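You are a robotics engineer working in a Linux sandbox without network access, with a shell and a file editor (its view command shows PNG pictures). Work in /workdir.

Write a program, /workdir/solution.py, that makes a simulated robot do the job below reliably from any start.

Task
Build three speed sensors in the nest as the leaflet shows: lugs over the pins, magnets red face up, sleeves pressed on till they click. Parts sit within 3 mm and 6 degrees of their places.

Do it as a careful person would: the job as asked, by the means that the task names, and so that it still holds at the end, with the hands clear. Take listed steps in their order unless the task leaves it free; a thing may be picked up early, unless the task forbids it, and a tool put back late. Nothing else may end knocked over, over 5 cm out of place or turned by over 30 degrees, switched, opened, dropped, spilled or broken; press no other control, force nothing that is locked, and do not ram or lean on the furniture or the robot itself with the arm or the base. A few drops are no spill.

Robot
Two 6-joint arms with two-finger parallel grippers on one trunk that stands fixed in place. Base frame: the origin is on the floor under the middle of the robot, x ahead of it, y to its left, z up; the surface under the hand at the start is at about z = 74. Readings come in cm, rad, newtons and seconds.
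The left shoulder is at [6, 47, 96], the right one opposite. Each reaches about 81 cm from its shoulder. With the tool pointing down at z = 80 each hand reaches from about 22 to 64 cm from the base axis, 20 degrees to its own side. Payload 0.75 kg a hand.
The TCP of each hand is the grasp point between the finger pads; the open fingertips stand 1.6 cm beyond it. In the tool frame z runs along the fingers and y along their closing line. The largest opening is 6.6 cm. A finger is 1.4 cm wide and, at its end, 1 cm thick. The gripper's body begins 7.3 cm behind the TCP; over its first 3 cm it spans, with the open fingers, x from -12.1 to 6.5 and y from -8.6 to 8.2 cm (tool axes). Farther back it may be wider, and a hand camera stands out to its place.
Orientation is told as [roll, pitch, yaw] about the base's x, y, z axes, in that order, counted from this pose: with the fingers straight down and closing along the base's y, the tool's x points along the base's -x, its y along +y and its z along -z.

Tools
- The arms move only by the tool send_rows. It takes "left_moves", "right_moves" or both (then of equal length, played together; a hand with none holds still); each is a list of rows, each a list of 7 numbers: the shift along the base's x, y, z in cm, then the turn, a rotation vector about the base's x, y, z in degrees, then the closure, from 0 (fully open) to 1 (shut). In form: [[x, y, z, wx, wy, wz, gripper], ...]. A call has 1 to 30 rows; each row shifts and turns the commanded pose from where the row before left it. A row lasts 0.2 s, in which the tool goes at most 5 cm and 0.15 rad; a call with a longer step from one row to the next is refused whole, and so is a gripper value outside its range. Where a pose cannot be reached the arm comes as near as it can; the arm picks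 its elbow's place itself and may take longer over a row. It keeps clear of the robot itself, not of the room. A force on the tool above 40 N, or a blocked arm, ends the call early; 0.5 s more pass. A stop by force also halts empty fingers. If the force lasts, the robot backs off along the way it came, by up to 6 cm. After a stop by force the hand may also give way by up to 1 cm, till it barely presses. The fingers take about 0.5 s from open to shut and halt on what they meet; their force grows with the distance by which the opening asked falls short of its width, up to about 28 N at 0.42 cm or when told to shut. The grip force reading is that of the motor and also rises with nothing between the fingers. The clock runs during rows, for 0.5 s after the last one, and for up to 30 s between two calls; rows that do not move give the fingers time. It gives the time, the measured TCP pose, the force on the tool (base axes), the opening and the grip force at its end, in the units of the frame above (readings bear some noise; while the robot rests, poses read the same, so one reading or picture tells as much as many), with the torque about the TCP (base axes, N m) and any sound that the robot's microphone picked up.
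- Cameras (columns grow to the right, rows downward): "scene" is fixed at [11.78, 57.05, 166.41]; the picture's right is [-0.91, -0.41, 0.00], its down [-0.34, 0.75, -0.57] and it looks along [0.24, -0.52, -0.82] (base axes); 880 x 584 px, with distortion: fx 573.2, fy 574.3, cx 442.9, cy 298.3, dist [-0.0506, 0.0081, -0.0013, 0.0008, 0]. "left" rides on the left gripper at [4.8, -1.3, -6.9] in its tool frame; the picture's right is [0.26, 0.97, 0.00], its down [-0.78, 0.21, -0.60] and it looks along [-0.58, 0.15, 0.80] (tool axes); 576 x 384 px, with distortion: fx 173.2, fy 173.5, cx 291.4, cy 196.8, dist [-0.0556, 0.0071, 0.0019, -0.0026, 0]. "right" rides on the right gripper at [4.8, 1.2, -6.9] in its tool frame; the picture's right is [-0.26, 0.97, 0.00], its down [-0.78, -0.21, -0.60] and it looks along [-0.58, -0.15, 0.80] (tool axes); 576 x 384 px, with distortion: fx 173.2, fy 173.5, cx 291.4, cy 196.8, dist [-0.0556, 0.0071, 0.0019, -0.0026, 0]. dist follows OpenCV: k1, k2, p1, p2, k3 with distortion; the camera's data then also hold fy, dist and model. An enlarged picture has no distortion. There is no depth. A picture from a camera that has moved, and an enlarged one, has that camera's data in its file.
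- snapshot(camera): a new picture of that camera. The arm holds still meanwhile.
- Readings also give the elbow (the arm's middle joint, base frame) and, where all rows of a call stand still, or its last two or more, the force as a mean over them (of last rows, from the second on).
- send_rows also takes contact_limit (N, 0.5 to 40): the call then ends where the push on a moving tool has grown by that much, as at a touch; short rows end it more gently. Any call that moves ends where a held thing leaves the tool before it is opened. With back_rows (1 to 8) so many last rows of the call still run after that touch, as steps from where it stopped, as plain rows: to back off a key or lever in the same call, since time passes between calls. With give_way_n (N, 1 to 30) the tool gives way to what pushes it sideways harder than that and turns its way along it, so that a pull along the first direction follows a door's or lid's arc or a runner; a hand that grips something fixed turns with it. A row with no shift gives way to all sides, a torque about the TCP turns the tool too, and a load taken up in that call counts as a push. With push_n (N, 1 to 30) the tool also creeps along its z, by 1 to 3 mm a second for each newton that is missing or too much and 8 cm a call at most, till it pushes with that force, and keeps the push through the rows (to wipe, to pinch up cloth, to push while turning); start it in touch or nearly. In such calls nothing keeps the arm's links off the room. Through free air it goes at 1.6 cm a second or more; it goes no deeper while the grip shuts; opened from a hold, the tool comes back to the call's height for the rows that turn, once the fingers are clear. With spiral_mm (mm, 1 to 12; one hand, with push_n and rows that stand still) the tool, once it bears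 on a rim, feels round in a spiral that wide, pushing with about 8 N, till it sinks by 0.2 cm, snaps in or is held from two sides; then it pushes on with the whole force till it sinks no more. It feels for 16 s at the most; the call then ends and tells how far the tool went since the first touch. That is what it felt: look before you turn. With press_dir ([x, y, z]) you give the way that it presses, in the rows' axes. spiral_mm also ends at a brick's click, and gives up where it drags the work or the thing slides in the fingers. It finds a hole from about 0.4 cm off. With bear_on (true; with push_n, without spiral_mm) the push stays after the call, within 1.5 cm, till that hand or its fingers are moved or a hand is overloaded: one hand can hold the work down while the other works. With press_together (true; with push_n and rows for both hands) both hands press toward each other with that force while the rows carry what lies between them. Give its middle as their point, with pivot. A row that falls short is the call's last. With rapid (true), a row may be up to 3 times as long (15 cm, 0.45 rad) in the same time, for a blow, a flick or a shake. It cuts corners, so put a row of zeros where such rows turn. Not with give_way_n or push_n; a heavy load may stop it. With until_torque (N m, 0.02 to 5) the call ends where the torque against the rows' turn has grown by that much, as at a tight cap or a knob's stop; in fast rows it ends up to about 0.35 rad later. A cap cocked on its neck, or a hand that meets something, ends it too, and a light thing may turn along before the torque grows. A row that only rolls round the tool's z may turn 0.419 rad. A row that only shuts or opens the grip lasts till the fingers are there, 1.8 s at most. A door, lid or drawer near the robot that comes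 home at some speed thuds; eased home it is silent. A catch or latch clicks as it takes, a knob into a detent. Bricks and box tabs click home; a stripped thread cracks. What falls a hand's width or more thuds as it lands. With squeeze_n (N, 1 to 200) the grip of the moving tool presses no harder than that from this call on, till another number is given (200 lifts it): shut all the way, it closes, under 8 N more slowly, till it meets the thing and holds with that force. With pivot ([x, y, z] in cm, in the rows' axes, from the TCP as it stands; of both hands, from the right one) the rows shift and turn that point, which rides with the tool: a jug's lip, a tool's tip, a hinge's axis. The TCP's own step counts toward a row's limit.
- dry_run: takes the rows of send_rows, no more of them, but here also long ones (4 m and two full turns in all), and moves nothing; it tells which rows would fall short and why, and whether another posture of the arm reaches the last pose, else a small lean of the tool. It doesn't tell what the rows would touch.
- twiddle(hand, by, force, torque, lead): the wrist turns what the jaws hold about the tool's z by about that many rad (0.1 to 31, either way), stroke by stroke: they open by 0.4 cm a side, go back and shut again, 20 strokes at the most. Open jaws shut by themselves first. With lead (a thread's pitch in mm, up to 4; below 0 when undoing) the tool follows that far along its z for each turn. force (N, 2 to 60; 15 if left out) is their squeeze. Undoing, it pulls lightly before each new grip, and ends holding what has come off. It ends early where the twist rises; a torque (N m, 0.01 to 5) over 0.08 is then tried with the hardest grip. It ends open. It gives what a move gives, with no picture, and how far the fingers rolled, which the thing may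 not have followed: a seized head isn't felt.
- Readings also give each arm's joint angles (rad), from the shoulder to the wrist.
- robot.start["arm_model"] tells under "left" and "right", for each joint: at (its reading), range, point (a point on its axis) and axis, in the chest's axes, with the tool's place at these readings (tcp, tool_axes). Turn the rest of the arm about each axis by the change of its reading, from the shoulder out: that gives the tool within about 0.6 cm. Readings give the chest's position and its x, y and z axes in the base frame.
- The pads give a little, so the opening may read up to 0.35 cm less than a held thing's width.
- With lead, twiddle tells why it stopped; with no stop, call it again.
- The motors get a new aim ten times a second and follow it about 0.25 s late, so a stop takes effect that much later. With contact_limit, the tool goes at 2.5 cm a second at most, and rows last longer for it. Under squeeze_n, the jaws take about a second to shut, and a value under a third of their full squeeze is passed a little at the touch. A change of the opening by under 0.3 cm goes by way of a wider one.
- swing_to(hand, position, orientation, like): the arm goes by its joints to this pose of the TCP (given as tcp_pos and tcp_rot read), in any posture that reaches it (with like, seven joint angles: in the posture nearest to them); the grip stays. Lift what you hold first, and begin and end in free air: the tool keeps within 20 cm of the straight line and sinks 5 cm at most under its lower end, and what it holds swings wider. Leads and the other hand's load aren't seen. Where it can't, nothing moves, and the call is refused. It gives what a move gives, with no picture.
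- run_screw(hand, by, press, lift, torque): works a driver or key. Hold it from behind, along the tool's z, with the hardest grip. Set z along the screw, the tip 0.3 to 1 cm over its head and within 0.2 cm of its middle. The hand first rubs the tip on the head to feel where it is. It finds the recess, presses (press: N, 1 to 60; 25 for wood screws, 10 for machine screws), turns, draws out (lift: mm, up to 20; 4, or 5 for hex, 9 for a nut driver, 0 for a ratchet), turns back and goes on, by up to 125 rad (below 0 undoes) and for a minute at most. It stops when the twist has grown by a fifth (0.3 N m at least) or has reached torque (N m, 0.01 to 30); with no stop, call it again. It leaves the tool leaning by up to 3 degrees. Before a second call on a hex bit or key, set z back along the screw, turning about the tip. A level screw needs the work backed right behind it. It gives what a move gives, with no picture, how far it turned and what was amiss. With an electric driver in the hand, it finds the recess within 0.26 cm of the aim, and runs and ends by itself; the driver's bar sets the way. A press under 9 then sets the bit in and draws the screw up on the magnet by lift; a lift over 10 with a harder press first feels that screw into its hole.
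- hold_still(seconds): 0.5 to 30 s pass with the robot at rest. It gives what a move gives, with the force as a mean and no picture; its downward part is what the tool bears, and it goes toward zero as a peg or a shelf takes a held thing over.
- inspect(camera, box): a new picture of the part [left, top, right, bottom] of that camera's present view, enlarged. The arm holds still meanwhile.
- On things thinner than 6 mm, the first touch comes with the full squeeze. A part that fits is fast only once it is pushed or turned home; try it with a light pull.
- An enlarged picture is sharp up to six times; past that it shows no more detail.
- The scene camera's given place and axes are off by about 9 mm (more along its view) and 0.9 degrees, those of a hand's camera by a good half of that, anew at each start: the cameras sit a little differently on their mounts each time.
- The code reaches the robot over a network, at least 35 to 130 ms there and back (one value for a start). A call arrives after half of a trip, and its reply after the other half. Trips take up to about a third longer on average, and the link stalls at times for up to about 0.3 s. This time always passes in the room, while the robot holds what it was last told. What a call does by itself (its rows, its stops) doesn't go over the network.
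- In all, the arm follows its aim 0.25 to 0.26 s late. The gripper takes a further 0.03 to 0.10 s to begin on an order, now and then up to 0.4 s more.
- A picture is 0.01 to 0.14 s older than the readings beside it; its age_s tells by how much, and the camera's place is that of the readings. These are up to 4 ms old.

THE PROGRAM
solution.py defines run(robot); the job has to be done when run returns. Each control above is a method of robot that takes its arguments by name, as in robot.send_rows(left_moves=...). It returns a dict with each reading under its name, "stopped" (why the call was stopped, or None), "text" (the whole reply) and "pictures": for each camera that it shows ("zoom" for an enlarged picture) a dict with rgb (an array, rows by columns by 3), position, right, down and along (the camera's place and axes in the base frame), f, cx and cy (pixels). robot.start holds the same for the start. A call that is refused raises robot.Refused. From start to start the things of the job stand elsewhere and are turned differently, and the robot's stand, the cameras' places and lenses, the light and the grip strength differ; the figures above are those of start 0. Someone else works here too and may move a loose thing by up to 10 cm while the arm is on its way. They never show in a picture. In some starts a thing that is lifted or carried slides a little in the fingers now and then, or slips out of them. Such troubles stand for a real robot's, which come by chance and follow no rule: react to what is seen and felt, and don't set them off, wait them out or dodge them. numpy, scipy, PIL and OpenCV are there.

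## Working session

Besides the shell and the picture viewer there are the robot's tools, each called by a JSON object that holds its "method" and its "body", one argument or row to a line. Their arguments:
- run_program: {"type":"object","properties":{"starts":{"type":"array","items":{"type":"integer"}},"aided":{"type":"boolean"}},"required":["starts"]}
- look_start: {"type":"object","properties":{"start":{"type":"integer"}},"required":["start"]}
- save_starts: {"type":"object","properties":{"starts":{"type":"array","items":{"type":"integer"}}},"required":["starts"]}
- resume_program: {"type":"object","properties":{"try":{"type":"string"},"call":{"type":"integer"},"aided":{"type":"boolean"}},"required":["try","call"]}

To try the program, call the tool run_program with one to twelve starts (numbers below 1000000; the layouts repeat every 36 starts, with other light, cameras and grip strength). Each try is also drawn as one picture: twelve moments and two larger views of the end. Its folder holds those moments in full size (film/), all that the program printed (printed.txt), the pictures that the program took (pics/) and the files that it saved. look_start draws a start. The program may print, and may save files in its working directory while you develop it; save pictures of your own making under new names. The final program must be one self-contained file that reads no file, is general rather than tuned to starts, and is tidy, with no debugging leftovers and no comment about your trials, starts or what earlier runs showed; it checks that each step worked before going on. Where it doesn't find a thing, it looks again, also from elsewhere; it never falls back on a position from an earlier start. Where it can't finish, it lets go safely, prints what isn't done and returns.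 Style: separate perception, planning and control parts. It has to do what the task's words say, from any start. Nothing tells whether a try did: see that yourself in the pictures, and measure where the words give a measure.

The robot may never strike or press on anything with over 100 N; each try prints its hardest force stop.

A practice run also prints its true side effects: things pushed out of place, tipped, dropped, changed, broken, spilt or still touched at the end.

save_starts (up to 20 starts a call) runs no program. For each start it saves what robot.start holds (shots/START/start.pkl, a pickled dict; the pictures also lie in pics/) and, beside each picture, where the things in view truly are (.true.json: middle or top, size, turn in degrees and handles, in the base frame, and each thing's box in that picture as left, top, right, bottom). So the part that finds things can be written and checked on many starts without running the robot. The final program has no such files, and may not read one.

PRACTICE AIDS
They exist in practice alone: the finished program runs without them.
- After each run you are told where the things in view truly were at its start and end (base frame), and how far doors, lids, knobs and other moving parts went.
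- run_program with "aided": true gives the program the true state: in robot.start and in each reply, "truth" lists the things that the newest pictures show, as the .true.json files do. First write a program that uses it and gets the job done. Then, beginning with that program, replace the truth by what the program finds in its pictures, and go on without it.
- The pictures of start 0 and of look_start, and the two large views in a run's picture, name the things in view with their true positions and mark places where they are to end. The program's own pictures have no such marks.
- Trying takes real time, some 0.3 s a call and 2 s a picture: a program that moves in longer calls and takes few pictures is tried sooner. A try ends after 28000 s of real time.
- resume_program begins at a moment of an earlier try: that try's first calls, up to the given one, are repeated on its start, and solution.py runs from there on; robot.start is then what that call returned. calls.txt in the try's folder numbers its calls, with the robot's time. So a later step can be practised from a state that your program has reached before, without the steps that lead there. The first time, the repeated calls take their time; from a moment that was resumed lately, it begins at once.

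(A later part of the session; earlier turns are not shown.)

```bash
cd /workdir && cat src/a_geom.py src/b_kin.py src/g_planning.py
```

```text
import copy
import functools
import itertools
from dataclasses import dataclass

import cv2
import numpy as np
from scipy.optimize import least_squares
from scipy.spatial import ConvexHull
from scipy.spatial.transform import Rotation

# ======================================================================================
# GEOMETRY: poses are 4 x 4 matrices, lengths cm, angles rad
# ======================================================================================

EX, EY, UP = np.eye(3)
DEG = np.pi / 180


def unit(v):
    v = np.asarray(v, float)
    return v / (np.linalg.norm(v, axis=-1, keepdims=True) + 1e-12)


def norm(v):
    return float(np.linalg.norm(v))


def rot(vector):
    return cv2.Rodrigues(np.asarray(vector, float))[0]


def rotvec(R):
    return Rotation.from_matrix(R).as_rotvec()


def pose(R=None, p=(0, 0, 0)):
    """One pose, or an array of poses from arrays of axes and places."""
    R, p = np.eye(3) if R is None else np.asarray(R), np.asarray(p, float)
    T = np.zeros(np.broadcast_shapes(R.shape[:-2], p.shape[:-1]) + (4, 4))
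    T[..., :3, :3], T[..., :3, 3], T[..., 3, 3] = R, p, 1
    return T


def inv(T):
    return pose(T[:3, :3].T, -T[:3, :3].T @ T[:3, 3])


def apply(T, points):
    origin = T[..., :3, 3]
    return np.asarray(points, float) @ np.swapaxes(T[..., :3, :3], -1, -2) \
        + (origin if T.ndim == 2 else origin[..., None, :])


def shifted(T, shift):
    return pose(T[..., :3, :3], T[..., :3, 3] + shift)


def turned(T, vector, about):
    R = rot(vector)
    return pose(R @ T[:3, :3], about + R @ (T[:3, 3] - about))


def between(a, b):
    """Rotation vector of the shortest turn that takes direction a to direction b."""
    axis = np.cross(unit(a), unit(b))
    if norm(axis) < 1e-9:
        axis = np.cross(a, EX if abs(unit(a)[0]) < 0.9 else EY) * 1e-9
    return axis / norm(axis) * np.arctan2(norm(axis), unit(a) @ unit(b))


def angle(a, b):
    return float(np.arccos(np.clip(unit(a) @ unit(b), -1, 1)))


def wrap(a):
    return (a + np.pi) % (2 * np.pi) - np.pi


def heading(v):
    return float(np.arctan2(v[1], v[0]))


def direction(azimuth):
    return np.array([np.cos(azimuth), np.sin(azimuth), 0.0])


def difference(A, B):
    """Shift and turn (six numbers, outer axes) that take pose B to pose A."""
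    turn = rotvec(A[..., :3, :3] @ np.swapaxes(B[..., :3, :3], -1, -2))
    return np.concatenate([A[..., :3, 3] - B[..., :3, 3], turn], -1)


def nudged(T, step):
    return pose(rot(step[3:]) @ T[:3, :3], T[:3, 3] + step[:3])


def levelled(T, height):
    """A pose set upright at a given height."""
    return pose(spin(2, heading(T[:3, 0])), [*T[:2, 3], height])


def disc(radius):
    return cv2.getStructuringElement(cv2.MORPH_ELLIPSE, (2 * radius + 1,) * 2)


def grid(*axes):
    """Every combination of the values, as one flat array for each axis."""
    return [a.ravel() for a in np.meshgrid(*axes, indexing="ij")]


# ======================================================================================
# KINEMATICS
# ======================================================================================

SHOULDERS = {"left": np.array([6.0, 47, 96]), "right": np.array([6.0, -47, 96])}
UPPER_ARM, FOREARM, HAND = np.hypot(6.0, 30.0), 30.0, 20.0
ARM_BEND = np.arctan2(30.0, 6.0)
FLANGE = np.array([[0, 0, 1], [0, 1, 0], [-1, 0, 0.0]])
DOWN = np.diag([-1.0, 1.0, -1.0])
JOINT_LOW = np.array([-2.6, -1.5, 0.55, -2.6, 0.22, -2.95])     # clear of stops and singular postures
JOINT_HIGH = np.array([2.6, 1.15, 2.9, 2.6, 2.12, 2.95])


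def spin(axis, angles):
    """Rotation matrices about the x, y or z axis (0, 1, 2), for any array of angles."""
    angles = np.asarray(angles, float)
    R = np.zeros(angles.shape + (3, 3))
    i, j = (axis + 1) % 3, (axis + 2) % 3
    R[..., axis, axis] = 1
    R[..., i, i] = R[..., j, j] = np.cos(angles)
    R[..., j, i] = np.sin(angles)
    R[..., i, j] = -np.sin(angles)
    return R


def tool_axes(azimuth, lean=0.0):
    """The tool pointing down, hand camera away from `azimuth`, fingers leaning towards it."""
    return spin(2, azimuth) @ spin(1, -np.asarray(lean)) @ DOWN


def forward(shoulder, q):
    """Tool poses for joint angles q (..., 6)."""
    upper = spin(2, q[..., 0]) @ spin(1, q[..., 1])
    fore = upper @ spin(1, q[..., 2] - np.pi / 2)
    hand = fore @ spin(0, q[..., 3]) @ spin(1, q[..., 4]) @ spin(0, q[..., 5])
    return pose(hand @ FLANGE, shoulder + upper @ [6.0, 0, 30] + FOREARM * fore[..., 0] + HAND * hand[..., 0])


def inverse(shoulder, T):
    """Joint angles, elbow up, for tool poses T (..., 4, 4); out of reach the arm is stretched."""
    w = T[..., :3, 3] - HAND * T[..., :3, 2] - shoulder
    span = np.linalg.norm(w, axis=-1)
    rise = np.arcsin(w[..., 2] / span)
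    spread = (UPPER_ARM ** 2 - FOREARM ** 2) / span
    q0 = np.arctan2(w[..., 1], w[..., 0])
    q1 = ARM_BEND - rise - np.arccos(np.clip((span + spread) / (2 * UPPER_ARM), -1, 1))
    slope = np.arccos(np.clip((span - spread) / (2 * FOREARM), -1, 1)) - rise
    M = np.swapaxes(spin(2, q0) @ spin(1, slope), -1, -2) @ T[..., :3, :3] @ FLANGE.T
    return np.stack([q0, q1, np.pi / 2 + slope - q1, np.arctan2(M[..., 1, 0], -M[..., 2, 0]),
                     np.arccos(np.clip(M[..., 0, 0], -1, 1)),
                     np.arctan2(M[..., 0, 1], M[..., 0, 2])], -1)


def joint_room(q):
    """How far (rad) the joints are inside their comfortable ranges; below 0 outside."""
    return np.minimum(q - JOINT_LOW, JOINT_HIGH - q).min(-1)


def joint_loads(shoulder, q):
    """The pull of the hand's weight on each joint, in units of a usual load."""
    heights = forward(shoulder, q[..., None, :] + 1e-4 * np.eye(7, 6, -1))[..., 2, :] @ [-2, 0, -10, 1]
    return (heights[..., :1] - heights[..., 1:]) / 1e-4 / [30, 30, 30, 10, 10, 2]


class Calibration:
    """What lies between an arm's joint readings and the true place of its tool.

    The values, in units of their usual size: joint offsets, joint sag under load, a small shift
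    and turn at the flange, and the height of the stand.
    """
    USUAL = np.r_[0.02, 0.01, 0.01, 0.05, 0.05, 0.05, 1e-5, 0.003, 0.003, 0.004, 0.004, 0.002,
                  [0.15] * 3, [0.005] * 3, 0.15]

    def __init__(self, shoulder, values=0.0):
        self.offsets, self.sag, flange, lift = np.split(values * self.USUAL, [6, 12, 18])
        self.shoulder, self.flange = shoulder + lift * UP, nudged(np.eye(4), flange)

    def errors(self, q):
        return self.offsets + self.sag * joint_loads(self.shoulder, q)

    def tool(self, q):
        return forward(self.shoulder, q + self.errors(q)) @ self.flange

    def joints(self, T):
        """The joint readings at which the tool truly is at T."""
        q = inverse(self.shoulder, T @ inv(self.flange))
        return q - self.errors(q - self.offsets)


# ======================================================================================
# PLANNING: room to move, viewpoints, routes and grasps
# ======================================================================================

SAFE_HEIGHT = TABLE + 7.6       # above every part, also one that has not been seen


class Terrain:
    """The height of everything on the bench, widened by several margins."""
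    CELL, CORNER, SHAPE = 0.2, np.array([-10.0, -80.0]), (560, 800)
    MARGINS = (0.0, 0.2, 0.6, 1.0, 1.6, 3.0)
    TIGHT = ((1, 0.08), (2, 0.3), (3, 0.8))     # for tips, fingers and body: margin's index, room below
    EASY = ((2, 0.08), (3, 0.5), (4, 1.8))
    WIDE = ((4, 0.5), (4, 0.5), (5, 2.0))

    def __init__(self, things):
        x = self.CORNER[0] + self.CELL * np.arange(self.SHAPE[0], dtype=np.float32)[:, None]
        heights = (np.full(self.SHAPE, TABLE) + 11 * (x < 14)).astype(np.float32)       # with the robot's stand
        for shoulder in SHOULDERS.values():
            cv2.circle(heights, [int(k) for k in self.cells(shoulder)[::-1]], round(9 / self.CELL), 102, -1)
        for thing in things:
            points = apply(thing.T, thing.solid.surface)
            np.maximum.at(heights, self.cells(points), points[:, 2].astype(np.float32))
        self.layers = [heights]
        if not any(thing.solid is LEAFLET for thing in things):     # keep off wherever it may stand
            heights = np.maximum(heights, TABLE + np.clip(2 * (x - 54), 0, 27)).astype(np.float32)
        for step in np.diff(self.MARGINS):
            heights = cv2.dilate(heights, disc(round(step / self.CELL)))
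            self.layers.append(heights)

    def cells(self, points):
        return tuple(np.clip(((points[..., k] - self.CORNER[k]) / self.CELL + 0.5).astype(np.int32),
                             0, self.SHAPE[k] - 1) for k in (0, 1))

    def height(self, points, margin=0):
        return self.layers[margin][self.cells(points)]

    def room(self, tools, opening, needs, floor=TABLE, load=None):
        """By how much the hand, and a load of points, could sink at each of the tool poses."""
        groups = list(zip(hand_points(round(opening, 1)), needs))
        room = np.full(len(tools), np.inf)
        for points, (margin, below) in groups + ([] if load is None else [(load, needs[0])]):
            places = apply(tools, points)
            room = np.minimum(room, (places[..., 2] - np.maximum(self.height(places, margin), floor)).min(1) - below)
        return room

    def floors(self, place):
        """The heights on which a part near a place may stand, lowest first."""
        near = self.height(place + np.c_[(*grid(*[np.arange(-2, 2.1, 0.4)] * 2, [0.0]),)])
        levels, counts = np.unique(near.round(1), return_counts=True)
        return [float(level) for level in levels[counts >= min(8, counts.max())]]

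    def settled(self, thing):
        """A part's pose, with the small error in its height taken out."""
        points = apply(thing.T, thing.solid.surface)
        gap = np.percentile(points[:, 2] - self.height(points), 0.3)
        return shifted(thing.T, -np.clip(gap, -0.3, 0.3) * UP)


def viewpoints(arm, terrain, point, distances):
    """Tool poses from which an arm's camera has a free view of a point: poses, joints, sight lines, costs."""
    turn, lean, aside, distance = grid(np.arange(-100, 101, 20) * DEG, np.arange(-20, 51, 10) * DEG,
                                       (-0.45, 0, 0.45), distances)
    R = tool_axes(heading(point - arm.shoulder) + turn, lean)
    rays = (R @ unit(np.c_[np.full(len(R), -0.16), aside, np.ones(len(R))])[..., None])[..., 0]
    tools = pose(R, point - rays * distance[:, None] - R @ arm.mount[:3, 3])
    q = inverse(arm.shoulder, tools)
    way = point - rays[:, None] * np.arange(5.0, 20)[:, None]
    good = (joint_room(q) > 0.03) & (rays[:, 2] < -0.6) & (terrain.height(way) < way[..., 2] - 2).all(1)
    good[good] = terrain.room(tools[good], FULL_OPENING, terrain.WIDE, SAFE_HEIGHT) > 0
    costs = 0.4 * np.abs(aside) + 2 * (distance / distances[0] - 1) + 0.2 * np.abs(q - arm.q).max(1)
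    return tools[good], q[good], rays[good], costs[good]


def best_viewpoint(arm, terrain, point, distance, slant, others=()):
    """A viewpoint about `slant` off the vertical that differs from other views, and its cost."""
    tools, _, rays, costs = viewpoints(arm, terrain, point, distance * np.array([1, 1.15, 1.35, 1.6]))
    if not len(tools):
        return None, np.inf
    costs = costs + 1.5 * np.abs(np.arccos(-rays[:, 2]) - slant)
    for view in others:
        costs += 4 * np.maximum(0.7 - np.arccos(np.clip(rays @ unit(point - view.eye), -1, 1)), 0)
    return tools[costs.argmin()], costs.min()


def novel_viewpoint(arm, terrain, point, earlier):
    """The viewpoint whose joint angles differ most from the earlier ones."""
    tools, q, rays, _ = viewpoints(arm, terrain, point, (23, 27, 32))
    gaps = np.linalg.norm((q[:, None] - np.array(earlier)) * [2, 2, 2, 1, 1.5, 0.6], axis=2).min(1)
    return tools[(gaps - 10 * (rays[:, 2] > -0.76)).argmax()]


def joint_line(corners):
    """Joint angles all along straight lines from corner to corner."""
    legs = [np.linspace(a, b, int(np.abs(b - a).max() / 0.025) + 2)[1:] for a, b in zip(corners, corners[1:])]
    return np.vstack([corners[0], *legs])


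def route(arm, terrain, goal, load=None):
    """Joint angles along the way to a tool pose, higher and closer to the robot where need be."""
    ends, best = (arm.tool, goal), (-np.inf, None)
    for rise, draw in ((0, 0), (2, 0), (4, 0), (4, 5), (8, 3), (8, 10), (14, 8), (14, 16), (22, 14)):
        vias = []
        for T in ends:
            outward = unit((T[:3, 3] - arm.shoulder) * [1, 1, 0])
            spare = np.clip((T[:3, 3] - arm.shoulder) @ outward - 36, 0, draw)
            vias.append(shifted(T, rise * UP - spare * outward))
        corners = inverse(arm.shoulder, np.array([ends[0], *vias, ends[1]]))
        corners[1:3] = np.clip(corners[1:3], JOINT_LOW, JOINT_HIGH) if rise else corners[[0, 3]]
        path = joint_line(corners)
        room = terrain.room(forward(arm.shoulder, path), arm.width, terrain.WIDE, SAFE_HEIGHT - 0.8, load)
        shortfall = room.min() - min(room[0], room[-1], 0)
        if shortfall > -0.15:
            return path
        best = max(best, (shortfall, path), key=lambda pair: pair[0])
    return best[1]


def hover_over(tool, opening, load=None):
    """A tool pose raised till the hand and its load are clear of all parts."""
    points = np.vstack([*hand_points(round(opening, 1)), *([] if load is None else [load])])
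    return shifted(tool, max(SAFE_HEIGHT + 0.9 - apply(tool, points)[:, 2].min(), 0) * UP)


def peek(arm, terrain, tool, point, load=None):
    """A tool pose moved level till the camera sees a point past the fingers."""
    ahead = unit(-tool[:3, 0] * [1, 1, 0])
    for _ in range(8):
        sight = apply(inv(tool), point) - arm.mount[:3, 3]
        further = shifted(tool, ahead)
        if np.arctan2(-sight[0], sight[2]) < 17 * DEG or joint_room(inverse(arm.shoulder, further)) < 0 \
                or terrain.room(further[None], arm.width, terrain.EASY, load=load)[0] < 0:
            break
        tool = further
    return tool


def work_costs(arm, terrain, tools, opening):
    """How awkward each tool pose is for fine work; infinite where it is out of reach or obstructed."""
    costs = np.full(len(tools), np.inf)
    rows = np.flatnonzero((tools[:, 2, 2] < -0.45) & (np.abs(tools[:, 2, 1]) < 0.6))
    q = inverse(arm.shoulder, tools[rows])
    rows, q = rows[joint_room(q) > 0], q[joint_room(q) > 0]
    good = joint_room(inverse(arm.shoulder, shifted(tools[rows], 7 * UP))) > -0.05
    good[good] = terrain.room(tools[rows[good]], opening, terrain.TIGHT) > 0
    rows, q = rows[good], q[good]
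    cramped = terrain.room(tools[rows], opening, terrain.EASY) < 0
    costs[rows] = 1.5 * cramped + 2.5 * ramp(q[:, 2], 0.95, 0.42) + ramp(q[:, 4], 0.5, 0.22) \
        + 2 * np.arccos(np.clip(-tools[rows, 2, 2], -1, 1)) ** 2 + 4 * np.abs(tools[rows, 2, 1]) \
        + 0.1 * np.abs(q[:, 5]) + 0.1 * np.abs(q[:, 3]) + 0.5 * np.maximum(tools[rows, 2, 0], 0)
    return costs


SPINS = pose(spin(2, np.arange(24) * 15 * DEG))
GRIP_ROOM = 1.2     # the fingers open this much wider than what they are to hold


@functools.cache
def grasps(kind):
    """Tool poses in a part's frame (spins x sorts), and for each sort the diameter held and a cost.

    All spins of a sort are equally good for a round part; for others each spin is a sort of its own.
    """
    pitch, hold = grid(np.arange(-180, 180, 7.5) * DEG, np.arange(len(kind.holds)))
    height, diameter, cost = np.array(kind.holds)[hold].T
    R = tool_axes(0 * pitch, pitch)
    pad = FINGERTIP + np.c_[0.26 * np.sin(2 * pitch), 0 * pitch, -0.35 * np.sin(pitch) ** 4]
    on_axis = (height - 0.1 * np.cos(pitch) ** 3)[:, None] * UP
    tools = SPINS[:, None] @ pose(R, on_axis - (R @ pad[..., None])[..., 0])
    if kind.round:
        return tools, diameter, cost
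    tools, diameter, cost = tools.reshape(-1, 4, 4), np.tile(diameter, len(SPINS)), np.tile(cost, len(SPINS))
    free = [kind.solid.distance(apply(T, np.vstack(hand_points(round(d + 0.3, 1))[:2]))).min() > 0.1
            for T, d in zip(tools, diameter)]
    return tools[None, free], diameter[free], cost[free]


def squared(kind, T, across):
    """The pose of a round part, turned about its own axis so that its y is nearest to `across`."""
    if not kind.round:
        return T
    return T @ pose(spin(2, heading(across @ T[:3, :3]) - np.pi / 2))


def grasp_costs(arm, terrain, kind, T):
    """The cost of each grasp (spins x sorts) on a part at pose T."""
    tools, diameters, _ = grasps(kind)
    costs = np.empty(tools.shape[:2])
    for diameter in set(diameters):
        sorts = diameters == diameter
        costs[:, sorts] = work_costs(arm, terrain, (T @ tools[:, sorts]).reshape(-1, 4, 4),
                                     diameter + GRIP_ROOM).reshape(len(tools), -1)
    return costs


def flipped(kind, T):
    return T @ pose(spin(0, np.pi), 2 * kind.solid.middle[2] * UP)


def seats(kind, station):
    seat = station @ pose(None, kind.seat * UP)
    return [seat, flipped(kind, seat)] if kind.reversible else [seat]


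def rests(part, spots):
    """Poses in which a part can be put down on the way, each with a cost."""
    kind, turns = part.kind, SPINS[::2, :3, :3]
    if kind.round:
        ways = [(np.eye(3), 0), (spin(0, np.pi), 0.5), *((R @ spin(1, np.pi / 2), 2) for R in turns)]
    else:
        ways = [(R, 0) for R in turns]
        lies_flat = apply(part.T, kind.solid.creases[:, :3])[:, 2].min() < TABLE + 0.4 and part.T[2, 2] < 0.8
        ways += [(R @ part.T[:3, :3], 2) for R in turns if lies_flat]
    return [(kind.solid.resting(R, spot, TABLE), 4 + cost + risk) for spot, cost in spots for R, risk in ways]


@dataclass
class Grasp:
    cost: float
    arm: object
    tool: np.ndarray        # in the part's frame
    diameter: float


class Journey:
    """The cheapest ways for a part into its seat, by way of rests on the table if they are given.

    stops: the poses that it may be taken to; onward: for each, the cost from there to the seat.
    """

    def __init__(self, arms, terrain, kind, station, stopovers=()):
        self.arms, self.terrain, self.kind = arms, terrain, kind
        ends = seats(kind, station)
        self.stops, self.ends = np.array(ends + [T for T, _ in stopovers]), len(ends)
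        extra = np.array([0.0] * len(ends) + [cost for _, cost in stopovers])
        tables = np.array([[grasp_costs(arm, terrain, kind, T).min(0) for T in self.stops] for arm in arms])
        self.onward = np.where(extra > 0, np.inf, 0)
        for _ in range(3):
            self.in_hand = (tables + self.onward[:, None]).min(1) + grasps(kind)[2]
            self.onward = np.where(extra > 0, extra + (tables + self.in_hand[:, None]).min((0, 2)), 0)

    def best_grasp(self, terrain, T, near=None):
        """The best grasp on a part at T, or the best one that is much like the grasp `near`."""
        tools, diameters, _ = grasps(self.kind)
        square = squared(self.kind, T, np.cross(UP, T[:3, 2]) + 1e-6 * EY)
        tools, options = inv(T) @ square @ tools, []
        for arm, in_hand in zip(self.arms, self.in_hand):
            if near is None or near.arm is arm:
                costs = grasp_costs(arm, terrain, self.kind, square) + in_hand
                if near is not None:
                    costs += np.linalg.norm((tools - near.tool)[..., :3, :3], axis=(2, 3))
                best = np.unravel_index(costs.argmin(), costs.shape)
                options.append(Grasp(costs[best], arm, tools[best], diameters[best[1]]))
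        return min(options, key=lambda grasp: grasp.cost)

    def best_stop(self, arm, held, opening):
        """Where to take a part that sits at `held` in the tool's frame: its pose there, and whether
        that is its seat; None if there is no such place."""
        grasp = inv(squared(self.kind, held, EY))
        turns = SPINS if self.kind.round else SPINS[:1]
        tools = (self.stops[:, None] @ turns @ grasp).reshape(-1, 4, 4)
        costs = work_costs(arm, self.terrain, tools, opening) + np.repeat(self.onward, len(turns))
        best = costs.argmin()
        return (tools[best] @ held, best // len(turns) < self.ends) if np.isfinite(costs[best]) else None
```

```bash
cd /workdir && cat src/c_solid.py src/d_models.py
```

```text
# ======================================================================================
# SHAPES: how things look (edges, colours) and what room they take (bodies)
# ======================================================================================

def arc(radius, z, count, centre=(0, 0), start=0.0, end=2 * np.pi):
    """Edge points with their tangents (n x 6) on a level circle."""
    a = start + (np.arange(count) + 0.5) / count * (end - start)
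    return np.c_[centre[0] + radius * np.cos(a), centre[1] + radius * np.sin(a), np.full(count, z),
                 -np.sin(a), np.cos(a), np.zeros(count)]


def line(a, b, count):
    a, b = np.asarray(a, float), np.asarray(b, float)
    share = (np.arange(count)[:, None] + 0.5) / count
    return np.c_[a + share * (b - a), np.tile(unit(b - a), (count, 1))]


def rectangle(hx, hy, corner, z, step, centre=(0, 0)):
    """The straight edges of a level rectangle with rounded corners."""
    x, y = hx - corner, hy - corner
    nx, ny = (max(2, round(2 * half / step)) for half in (x, y))
    sides = [line([s * hx, -y, z], [s * hx, y, z], ny) for s in (1, -1)]
    sides += [line([-x, s * hy, z], [x, s * hy, z], nx) for s in (1, -1)]
    return np.vstack(sides) + [*centre, 0, 0, 0, 0]


def teardrop(radius, small, length, z):
    """The outline round a circle and a smaller one that lies `length` along -x."""
    a = np.pi - np.arccos((radius - small) / length)
    flanks = [line(radius * direction(s * a) + [0, 0, z], small * direction(s * a) + [-length, 0, z], 10)
              for s in (1, -1)]
    return np.vstack([arc(radius, z, 28, (0, 0), -a, a), arc(small, z, 10, (-length, 0), a, 2 * np.pi - a),
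                      *flanks])


def tube(radius, low, high, bore=0.0, centre=(0, 0)):
    return (*centre, radius, radius, radius, low, high, bore or -1e3)


def block(hx, hy, low, high, corner=0.0, centre=(0, 0)):
    return (*centre, hx, hy, corner, low, high, -1e3)


class Solid:
    """A rigid thing in its own frame.

    creases: edges fixed on it; walls: (radius, low, high, x) of cylinders, whose outline moves
    with the eye; bodies: tubes and blocks; marks: points on it, by colour; skin: how deep an
    edge may lie in the bodies and still show.
    """
    SIGHT_STEPS = np.cumsum(np.linspace(0.06, 0.5, 20))

    def __init__(self, creases, bodies, walls=(), marks=None, skin=0.03):
        self.creases, self.walls, self.skin = np.vstack(creases), walls, skin
        self.bodies = np.array(bodies, np.float32)
        self.marks = {name: np.vstack(points)[:, :3] for name, points in (marks or {}).items()}
        low = (self.bodies[:, [0, 1, 5]] - self.bodies[:, [2, 3, 5]] * [1, 1, 0]).min(0)
        high = (self.bodies[:, [0, 1, 6]] + self.bodies[:, [2, 3, 6]] * [1, 1, 0]).max(0)
        self.middle, self.half = (low + high) / 2, (high - low) / 2
        self.radius = float(np.linalg.norm(self.creases[:, :3] - self.middle, axis=1).max())

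    def distance(self, points):
        """Signed distance of points from the surface."""
        cx, cy, hx, hy, corner, low, high, bore = self.bodies.T
        p = np.asarray(points, np.float32)[..., None]
        x, y, z = p[..., 0, :] - cx, p[..., 1, :] - cy, p[..., 2, :]
        a, b = np.abs(x) - (hx - corner), np.abs(y) - (hy - corner)
        side = np.sqrt(np.maximum(a, 0) ** 2 + np.maximum(b, 0) ** 2) + np.minimum(np.maximum(a, b), 0)
        side, end = np.maximum(side - corner, bore - np.sqrt(x * x + y * y)), np.maximum(low - z, z - high)
        outside = np.sqrt(np.maximum(side, 0) ** 2 + np.maximum(end, 0) ** 2)
        return (outside + np.minimum(np.maximum(side, end), 0)).min(-1)

    def shows(self, points, eye):
        rays = points[:, None] + unit(eye - points)[:, None] * self.SIGHT_STEPS[:, None]
        return self.distance(rays).min(1) > -self.skin

    def all_edges(self, eye):
        edges = [self.creases]
        for radius, low, high, x in self.walls:
            sight = eye[:2] - [x, 0]
            spread = np.arccos(min(radius / (norm(sight) + 1e-9), 1))
            for side in (1, -1):
                foot = x * EX + radius * direction(heading(sight) + side * spread)
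                edges.append(line(foot + low * UP, foot + high * UP, max(3, round(6 * (high - low)))))
        return np.vstack(edges)

    def edges(self, eye, every=1):
        """The edges that an eye sees."""
        edges = self.all_edges(eye)[::every]
        return edges[self.shows(edges[:, :3], eye)]

    def behind(self, other, height):
        """The same solid, partly hidden by another one that stands at `height` on its axis."""
        both = copy.copy(self)
        both.bodies = np.vstack([self.bodies, other.bodies + np.float32([0, 0, 0, 0, 0, height, height, 0])])
        return both

    def surface(self):
        """Points all over a small solid, or all over the top of a large one."""
        step, grids = 0.12, []
        for cx, cy, hx, hy, _, low, high, _ in self.bodies:
            spans = [(cx - hx, cx + hx), (cy - hy, cy + hy), (low if self.radius < 6 else high, high)]
            axes = [np.linspace(a, b, int(np.ceil((b - a) / step)) + 1) for a, b in spans]
            grids.append(np.stack(np.meshgrid(*axes), -1).reshape(-1, 3))
        points = np.vstack(grids)
        return points[np.abs(self.distance(points) + step / 2) < step * 0.7]

    def resting(self, R, place, floor):
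        """The pose with axes R whose middle is over `place` and whose lowest point is at `floor`."""
        T = pose(R, np.r_[place[:2], 0] - R @ self.middle)
        return shifted(T, (floor - apply(T, self.creases[:, :3])[:, 2].min()) * UP)


# ======================================================================================
# MODELS: the parts, the fixtures and the hand
# ======================================================================================

TABLE = 74.0
NEST_TOP = TABLE + 2.5
POCKETS = (-7.5, 0.0, 7.5)      # along the nest's y
FULL_OPENING = 6.6


def head_solid():
    """Origin under the flange, pole along z, lug along -x."""
    lug = (-2.345, 0)
    creases = [teardrop(1.495, 0.79, 2.345, z) for z in (0, 0.9)]
    creases += [arc(r, z, 14, lug) for r in (0.328, 0.475) for z in (0, 0.9)]
    creases += [arc(0.941, 0.9, 24), arc(0.941, 2.16, 24), arc(0.297, 2.31, 10), arc(0.197, 5.0, 8)]
    creases += [rectangle(0.646, 0.845, 0.15, z, 0.25) for z in (-1.5, 0)]
    creases += [line([x, y, -1.5], [x, y, 0], 8) for x in (-0.606, 0.606) for y in (-0.805, 0.805)]
    bodies = [tube(1.495 - 0.705 * k, 0, 0.9, centre=(-2.345 * k, 0)) for k in np.linspace(0, 1, 5)]
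    bodies += [tube(0.941, 0, 2.16), tube(0.79, 0, 2.31), tube(0.297, 0, 4.9), block(0.646, 0.845, -1.5, 0, 0.15)]
    walls = [(1.495, 0, 0.9, 0), (0.79, 0, 0.9, -2.345), (0.941, 0.9, 2.16, 0), (0.297, 2.31, 4.8, 0)]
    marks = {"dark": [arc(1.25, 0, 8), arc(1.25, 0.9, 8), arc(1.495, 0.45, 6, (0, 0), -1.8, 1.8),
                      arc(0.941, 1.6, 8), arc(0.6, 2.31, 4), rectangle(0.646, 0.845, 0.3, -0.8, 1)],
             "brass": [arc(0.4, z, 6, lug) for z in (0, 0.9)]}
    return Solid(creases, bodies, walls, marks)


def ring_solid():
    creases = [arc(r, z, 40) for r in (0.985, 1.278) for z in (0, 0.8)] + [arc(1.356, z, 48) for z in (0.1, 0.7)]
    return Solid(creases, [tube(1.356, 0.1, 0.7, 0.985), tube(1.278, 0, 0.8, 0.985)], [(1.356, 0.1, 0.7, 0)],
                 {"green": [arc(1.12, z, 12) for z in (0, 0.8)]})


def magnet_solid():
    creases = [arc(0.333, z, 20) for z in (0, 0.8)] + [arc(0.85, z, 40) for z in (0.05, 0.75)]
    return Solid(creases, [tube(0.85, 0.05, 0.75, 0.333), tube(0.8, 0, 0.8, 0.333)], [(0.85, 0.05, 0.75, 0)],
                 {"red": [arc(0.6, 0.8, 12)], "dark": [arc(0.85, 0.35, 8), arc(0.6, 0, 12)]})


def coil_solid():
    creases = [arc(0.332, z, 20) for z in (0, 1.6)] + [arc(0.85, z, 40) for z in (0.035, 0.1, 1.5, 1.565)]
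    bodies = [tube(0.85, 0.035, 0.1, 0.332), tube(0.85, 1.5, 1.565, 0.332), tube(0.81, 0, 1.6, 0.332)]
    marks = {"copper": [arc(0.81, z, 10) for z in (0.5, 1.1)], "pale": [arc(0.6, z, 8) for z in (0, 1.6)]}
    return Solid(creases, bodies, [(0.81, 0.1, 1.5, 0)], marks)


def sleeve_solid():
    """Origin in the open end."""
    creases = [arc(1.232, z, 48) for z in (0, 0.54, 3.41)] + [arc(1.103, 3.56, 48), arc(0.99, 0, 40)]
    return Solid(creases, [tube(1.232, 0, 3.41, 0.99), tube(1.103, 3.36, 3.56)], [(1.232, 0, 3.41, 0)])


def nest_solid():
    """Origin in the mouth of the middle pocket; the pins lie along -x."""
    middle, tabs = (-0.8, 0), [(-0.8, -12.9), (-0.8, 12.9)]
    creases = [rectangle(5.0, 11.25, 0.6, 0, 0.45, middle), rectangle(5.48, 11.7, 0.8, -1.55, 0.9, middle)]
    for y in POCKETS:
        creases += [rectangle(0.84, 1.04, 0.3, 0, 0.2, (0, y)), rectangle(0.69, 0.89, 0.2, -0.18, 0.25, (0, y)),
                    arc(0.2, 0.76, 8, (-2.3, y))]
    creases += [arc(0.42, 0.07, 10, (x - 0.8, y)) for x in (-4, 4) for y in (-10.2, 10.2)]
    creases += [rectangle(1.2, 1.0, 0.1, -2.2, 0.7, tab) for tab in tabs]
    bodies = [block(5, 11.25, -2.5, 0, 0.6, middle), block(5.48, 11.7, -2.5, -1.55, 0.8, middle)]
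    bodies += [block(1.2, 1.0, -2.5, -2.1, 0, tab) for tab in tabs] + [tube(0.55, -2.5, -1.7, 0, tab) for tab in tabs]
    bodies += [tube(0.2, 0, 0.76, 0, (-2.3, y)) for y in POCKETS]
    pocket_floors = [[x, y + d, -0.1] for y in POCKETS for x in (-0.2, 0.2) for d in (-0.3, 0.3)]
    return Solid(creases, bodies, marks={"dark": [pocket_floors]}, skin=0.22)


def board_solid(depth, studs, rail=False):
    """A kit board with rows of three studs (x, radius), and maybe a rail with pockets."""
    rows = (-5.5, 0, 5.5)
    creases = [rectangle(depth / 2, 9, 0.8, 0.8, 0.7)]
    creases += [arc(r, 1.2, int(6 + 10 * r), (x, y)) for x, r in studs for y in rows]
    bodies = [block(depth / 2, 9, 0, 0.8, 0.8)] + [tube(r, 0, 1.2, 0, (x, y)) for x, r in studs for y in rows]
    if rail:
        creases += [rectangle(2.5, 8.5, 0.5, 2.5, 0.7, (5, 0))]
        creases += [rectangle(0.75, 0.95, 0.2, 2.5, 0.4, (5, y)) for y in rows]
        bodies += [block(2.5, 8.5, 0, 2.5, 0.5, (5, 0))]
    return Solid(creases, bodies, marks={"pale": [[[x, y, 0.8] for x in (-7, -2) for y in (-8, -3, 3, 8)]]}, skin=0.1)


def leaflet_solid():
    """Origin in the middle of its foot; it leans back along x."""
    top = np.array([14.0, 0, 26.3])
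    creases = [line(-21 * EY + end, 21 * EY + end, 40) for end in (0 * top, top)]
    creases += [line(y * EY, y * EY + top, 24) for y in (-21, 21)]
    steps = np.linspace(0, 1, 21)[1:]
    bodies = [block(0.6, 21, 0, k * top[2], 0, (k * top[0] - 0.6, 0)) for k in steps]
    bodies += [block(3, 21, 0, 0.5, 0, (16.4, 0))]
    marks = {"pale": [line(-20.2 * EY + k * top, 20.2 * EY + k * top, 28) for k in (0.03, 0.15, 0.35)],
             "blue": [line([x, -23, 0], [x, 23, 0], 30) for x in (-0.8, -2.5)]
             + [line([0, y, 0], [8, y, 0], 8) for y in (-24, -22, 22, 24)]}
    return Solid(creases, bodies, marks=marks, skin=1.0)


@dataclass(eq=False)
class Kind:
    """A kind of part. Heights are along its axis, or along the head's for `seat` and `mouth`."""
    name: str
    solid: Solid
    colour: str         # what gives it away from afar
    seat: float         # where its origin ends
    mouth: float        # where its origin is when it first meets what guides it
    holds: tuple        # where it can be gripped: (height, diameter, cost)
    round: bool = True
    reversible: bool = False


HEAD = Kind("head", head_solid(), "dark", 0.0, 1.5, ((1.6, 1.88, 0.0), (3.5, 0.6, 2.0)), round=False)
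RING = Kind("ring", ring_solid(), "green", 0.9, 2.31, ((0.4, 2.71, 0.0),), reversible=True)
MAGNET = Kind("magnet", magnet_solid(), "red", 2.31, 5.0, ((0.4, 1.7, 0.0),))
COIL = Kind("coil", coil_solid(), "copper", 3.11, 5.0, ((0.8, 1.64, 0.0),), reversible=True)
SLEEVE = Kind("sleeve", sleeve_solid(), "", 1.7, 4.71, ((1.7, 2.46, 0.0), (2.6, 2.46, 0.2)))
KINDS = (HEAD, RING, MAGNET, COIL, SLEEVE)      # in the leaflet's order
NEST, LEAFLET = nest_solid(), leaflet_solid()
BOARDS = (board_solid(16, [(-4.5, 0.22)], rail=True), board_solid(18, [(-6, 0.85), (0, 0.22), (6, 0.85)]))

FINGERTIP = np.array([0.32, 0, 1.56])       # midway between the tips' edges, in the tool's frame


def finger_section(opening, depth):
    """The span in x and in y of the finger on the +y side, `depth` behind its tip."""
    inner = opening / 2 + 0.099 * depth
    return (-0.18 - 0.359 * depth, 0.82 + 0.194 * depth), (inner, inner + 0.17 + 0.348 * depth)


def finger_corners(opening, depth):
    xs, ys = finger_section(opening, depth)
    return np.array([[x, y, FINGERTIP[2] - depth] for x in xs for y in ys])


def fingers_solid(opening):
    """The edges of both fingers that the hand's own camera sees."""
    tip, back = finger_corners(opening, 0), finger_corners(opening, 4)
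    window = [[x, opening / 2 + 0.099 * depth, FINGERTIP[2] - depth]
              for x, depth in ((0.2, 1.8), (0.592, 3.8), (-0.524, 3.8))]
    edges = np.vstack([line(tip[0], tip[2], 14), line(tip[2], back[2], 14), line(tip[0], back[0], 20),
                       line(tip[3], back[3], 20), line(window[0], window[1], 8), line(window[0], window[2], 8)])
    return Solid([edges, edges * [1, -1, 1, 1, -1, 1]], [tube(0.1, 0.5, 0.6)], skin=1.0)


def finger_hulls(opening, mount):
    """The fingers as convex hulls in the frame of a camera at `mount`."""
    tip, back = finger_corners(opening, 0), finger_corners(opening, 8.5)
    hulls = []
    for side in (1, -1):
        planes = ConvexHull(apply(inv(mount), np.vstack([tip, back]) * [1, side, 1])).equations
        hulls.append(np.unique(np.c_[planes[:, :3], 0.05 - planes[:, 3]].round(4), axis=0))
    return hulls


def box_points(xs, ys, z, step):
    """Points round the rim of a level rectangle."""
    x, y = grid(*(np.linspace(a, b, int(np.ceil((b - a) / step)) + 1) for a, b in (xs, ys)))
    rim = np.isin(x, xs) | np.isin(y, ys)
    return np.c_[x, y, np.full(len(x), z)][rim]


@functools.lru_cache(maxsize=64)
def hand_points(opening):
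    """Points on the fingertips, on the rest of the fingers and on the hand's body."""
    def fingers(depths, step):
        one = np.vstack([box_points(*finger_section(opening, d), FINGERTIP[2] - d, step) for d in depths])
        return np.vstack([one, one * [1, -1, 1]])

    blocks = [((-3.5, 3.5), (-8.6, 8.6), (-7.3, -10.5)), ((-1, 1), (-6, 6), (-7.3,)),
              ((3.5, 6.5), (-2.5, 2.5), (-6.0, -9.0)), ((-12.1, -5.5), (-2.5, 2.5), (-8.5, -13.5)),
              ((-4, 4), (-4, 4), (-14, -19, -24))]
    body = np.vstack([box_points(xs, ys, z, 2.9 if z > -12 else 4) for xs, ys, zs in blocks for z in zs])
    return fingers((0, 0.45, 0.9), 0.55), fingers((1.6, 2.6, 3.8, 5.2, 6.8), 1.4), body
```

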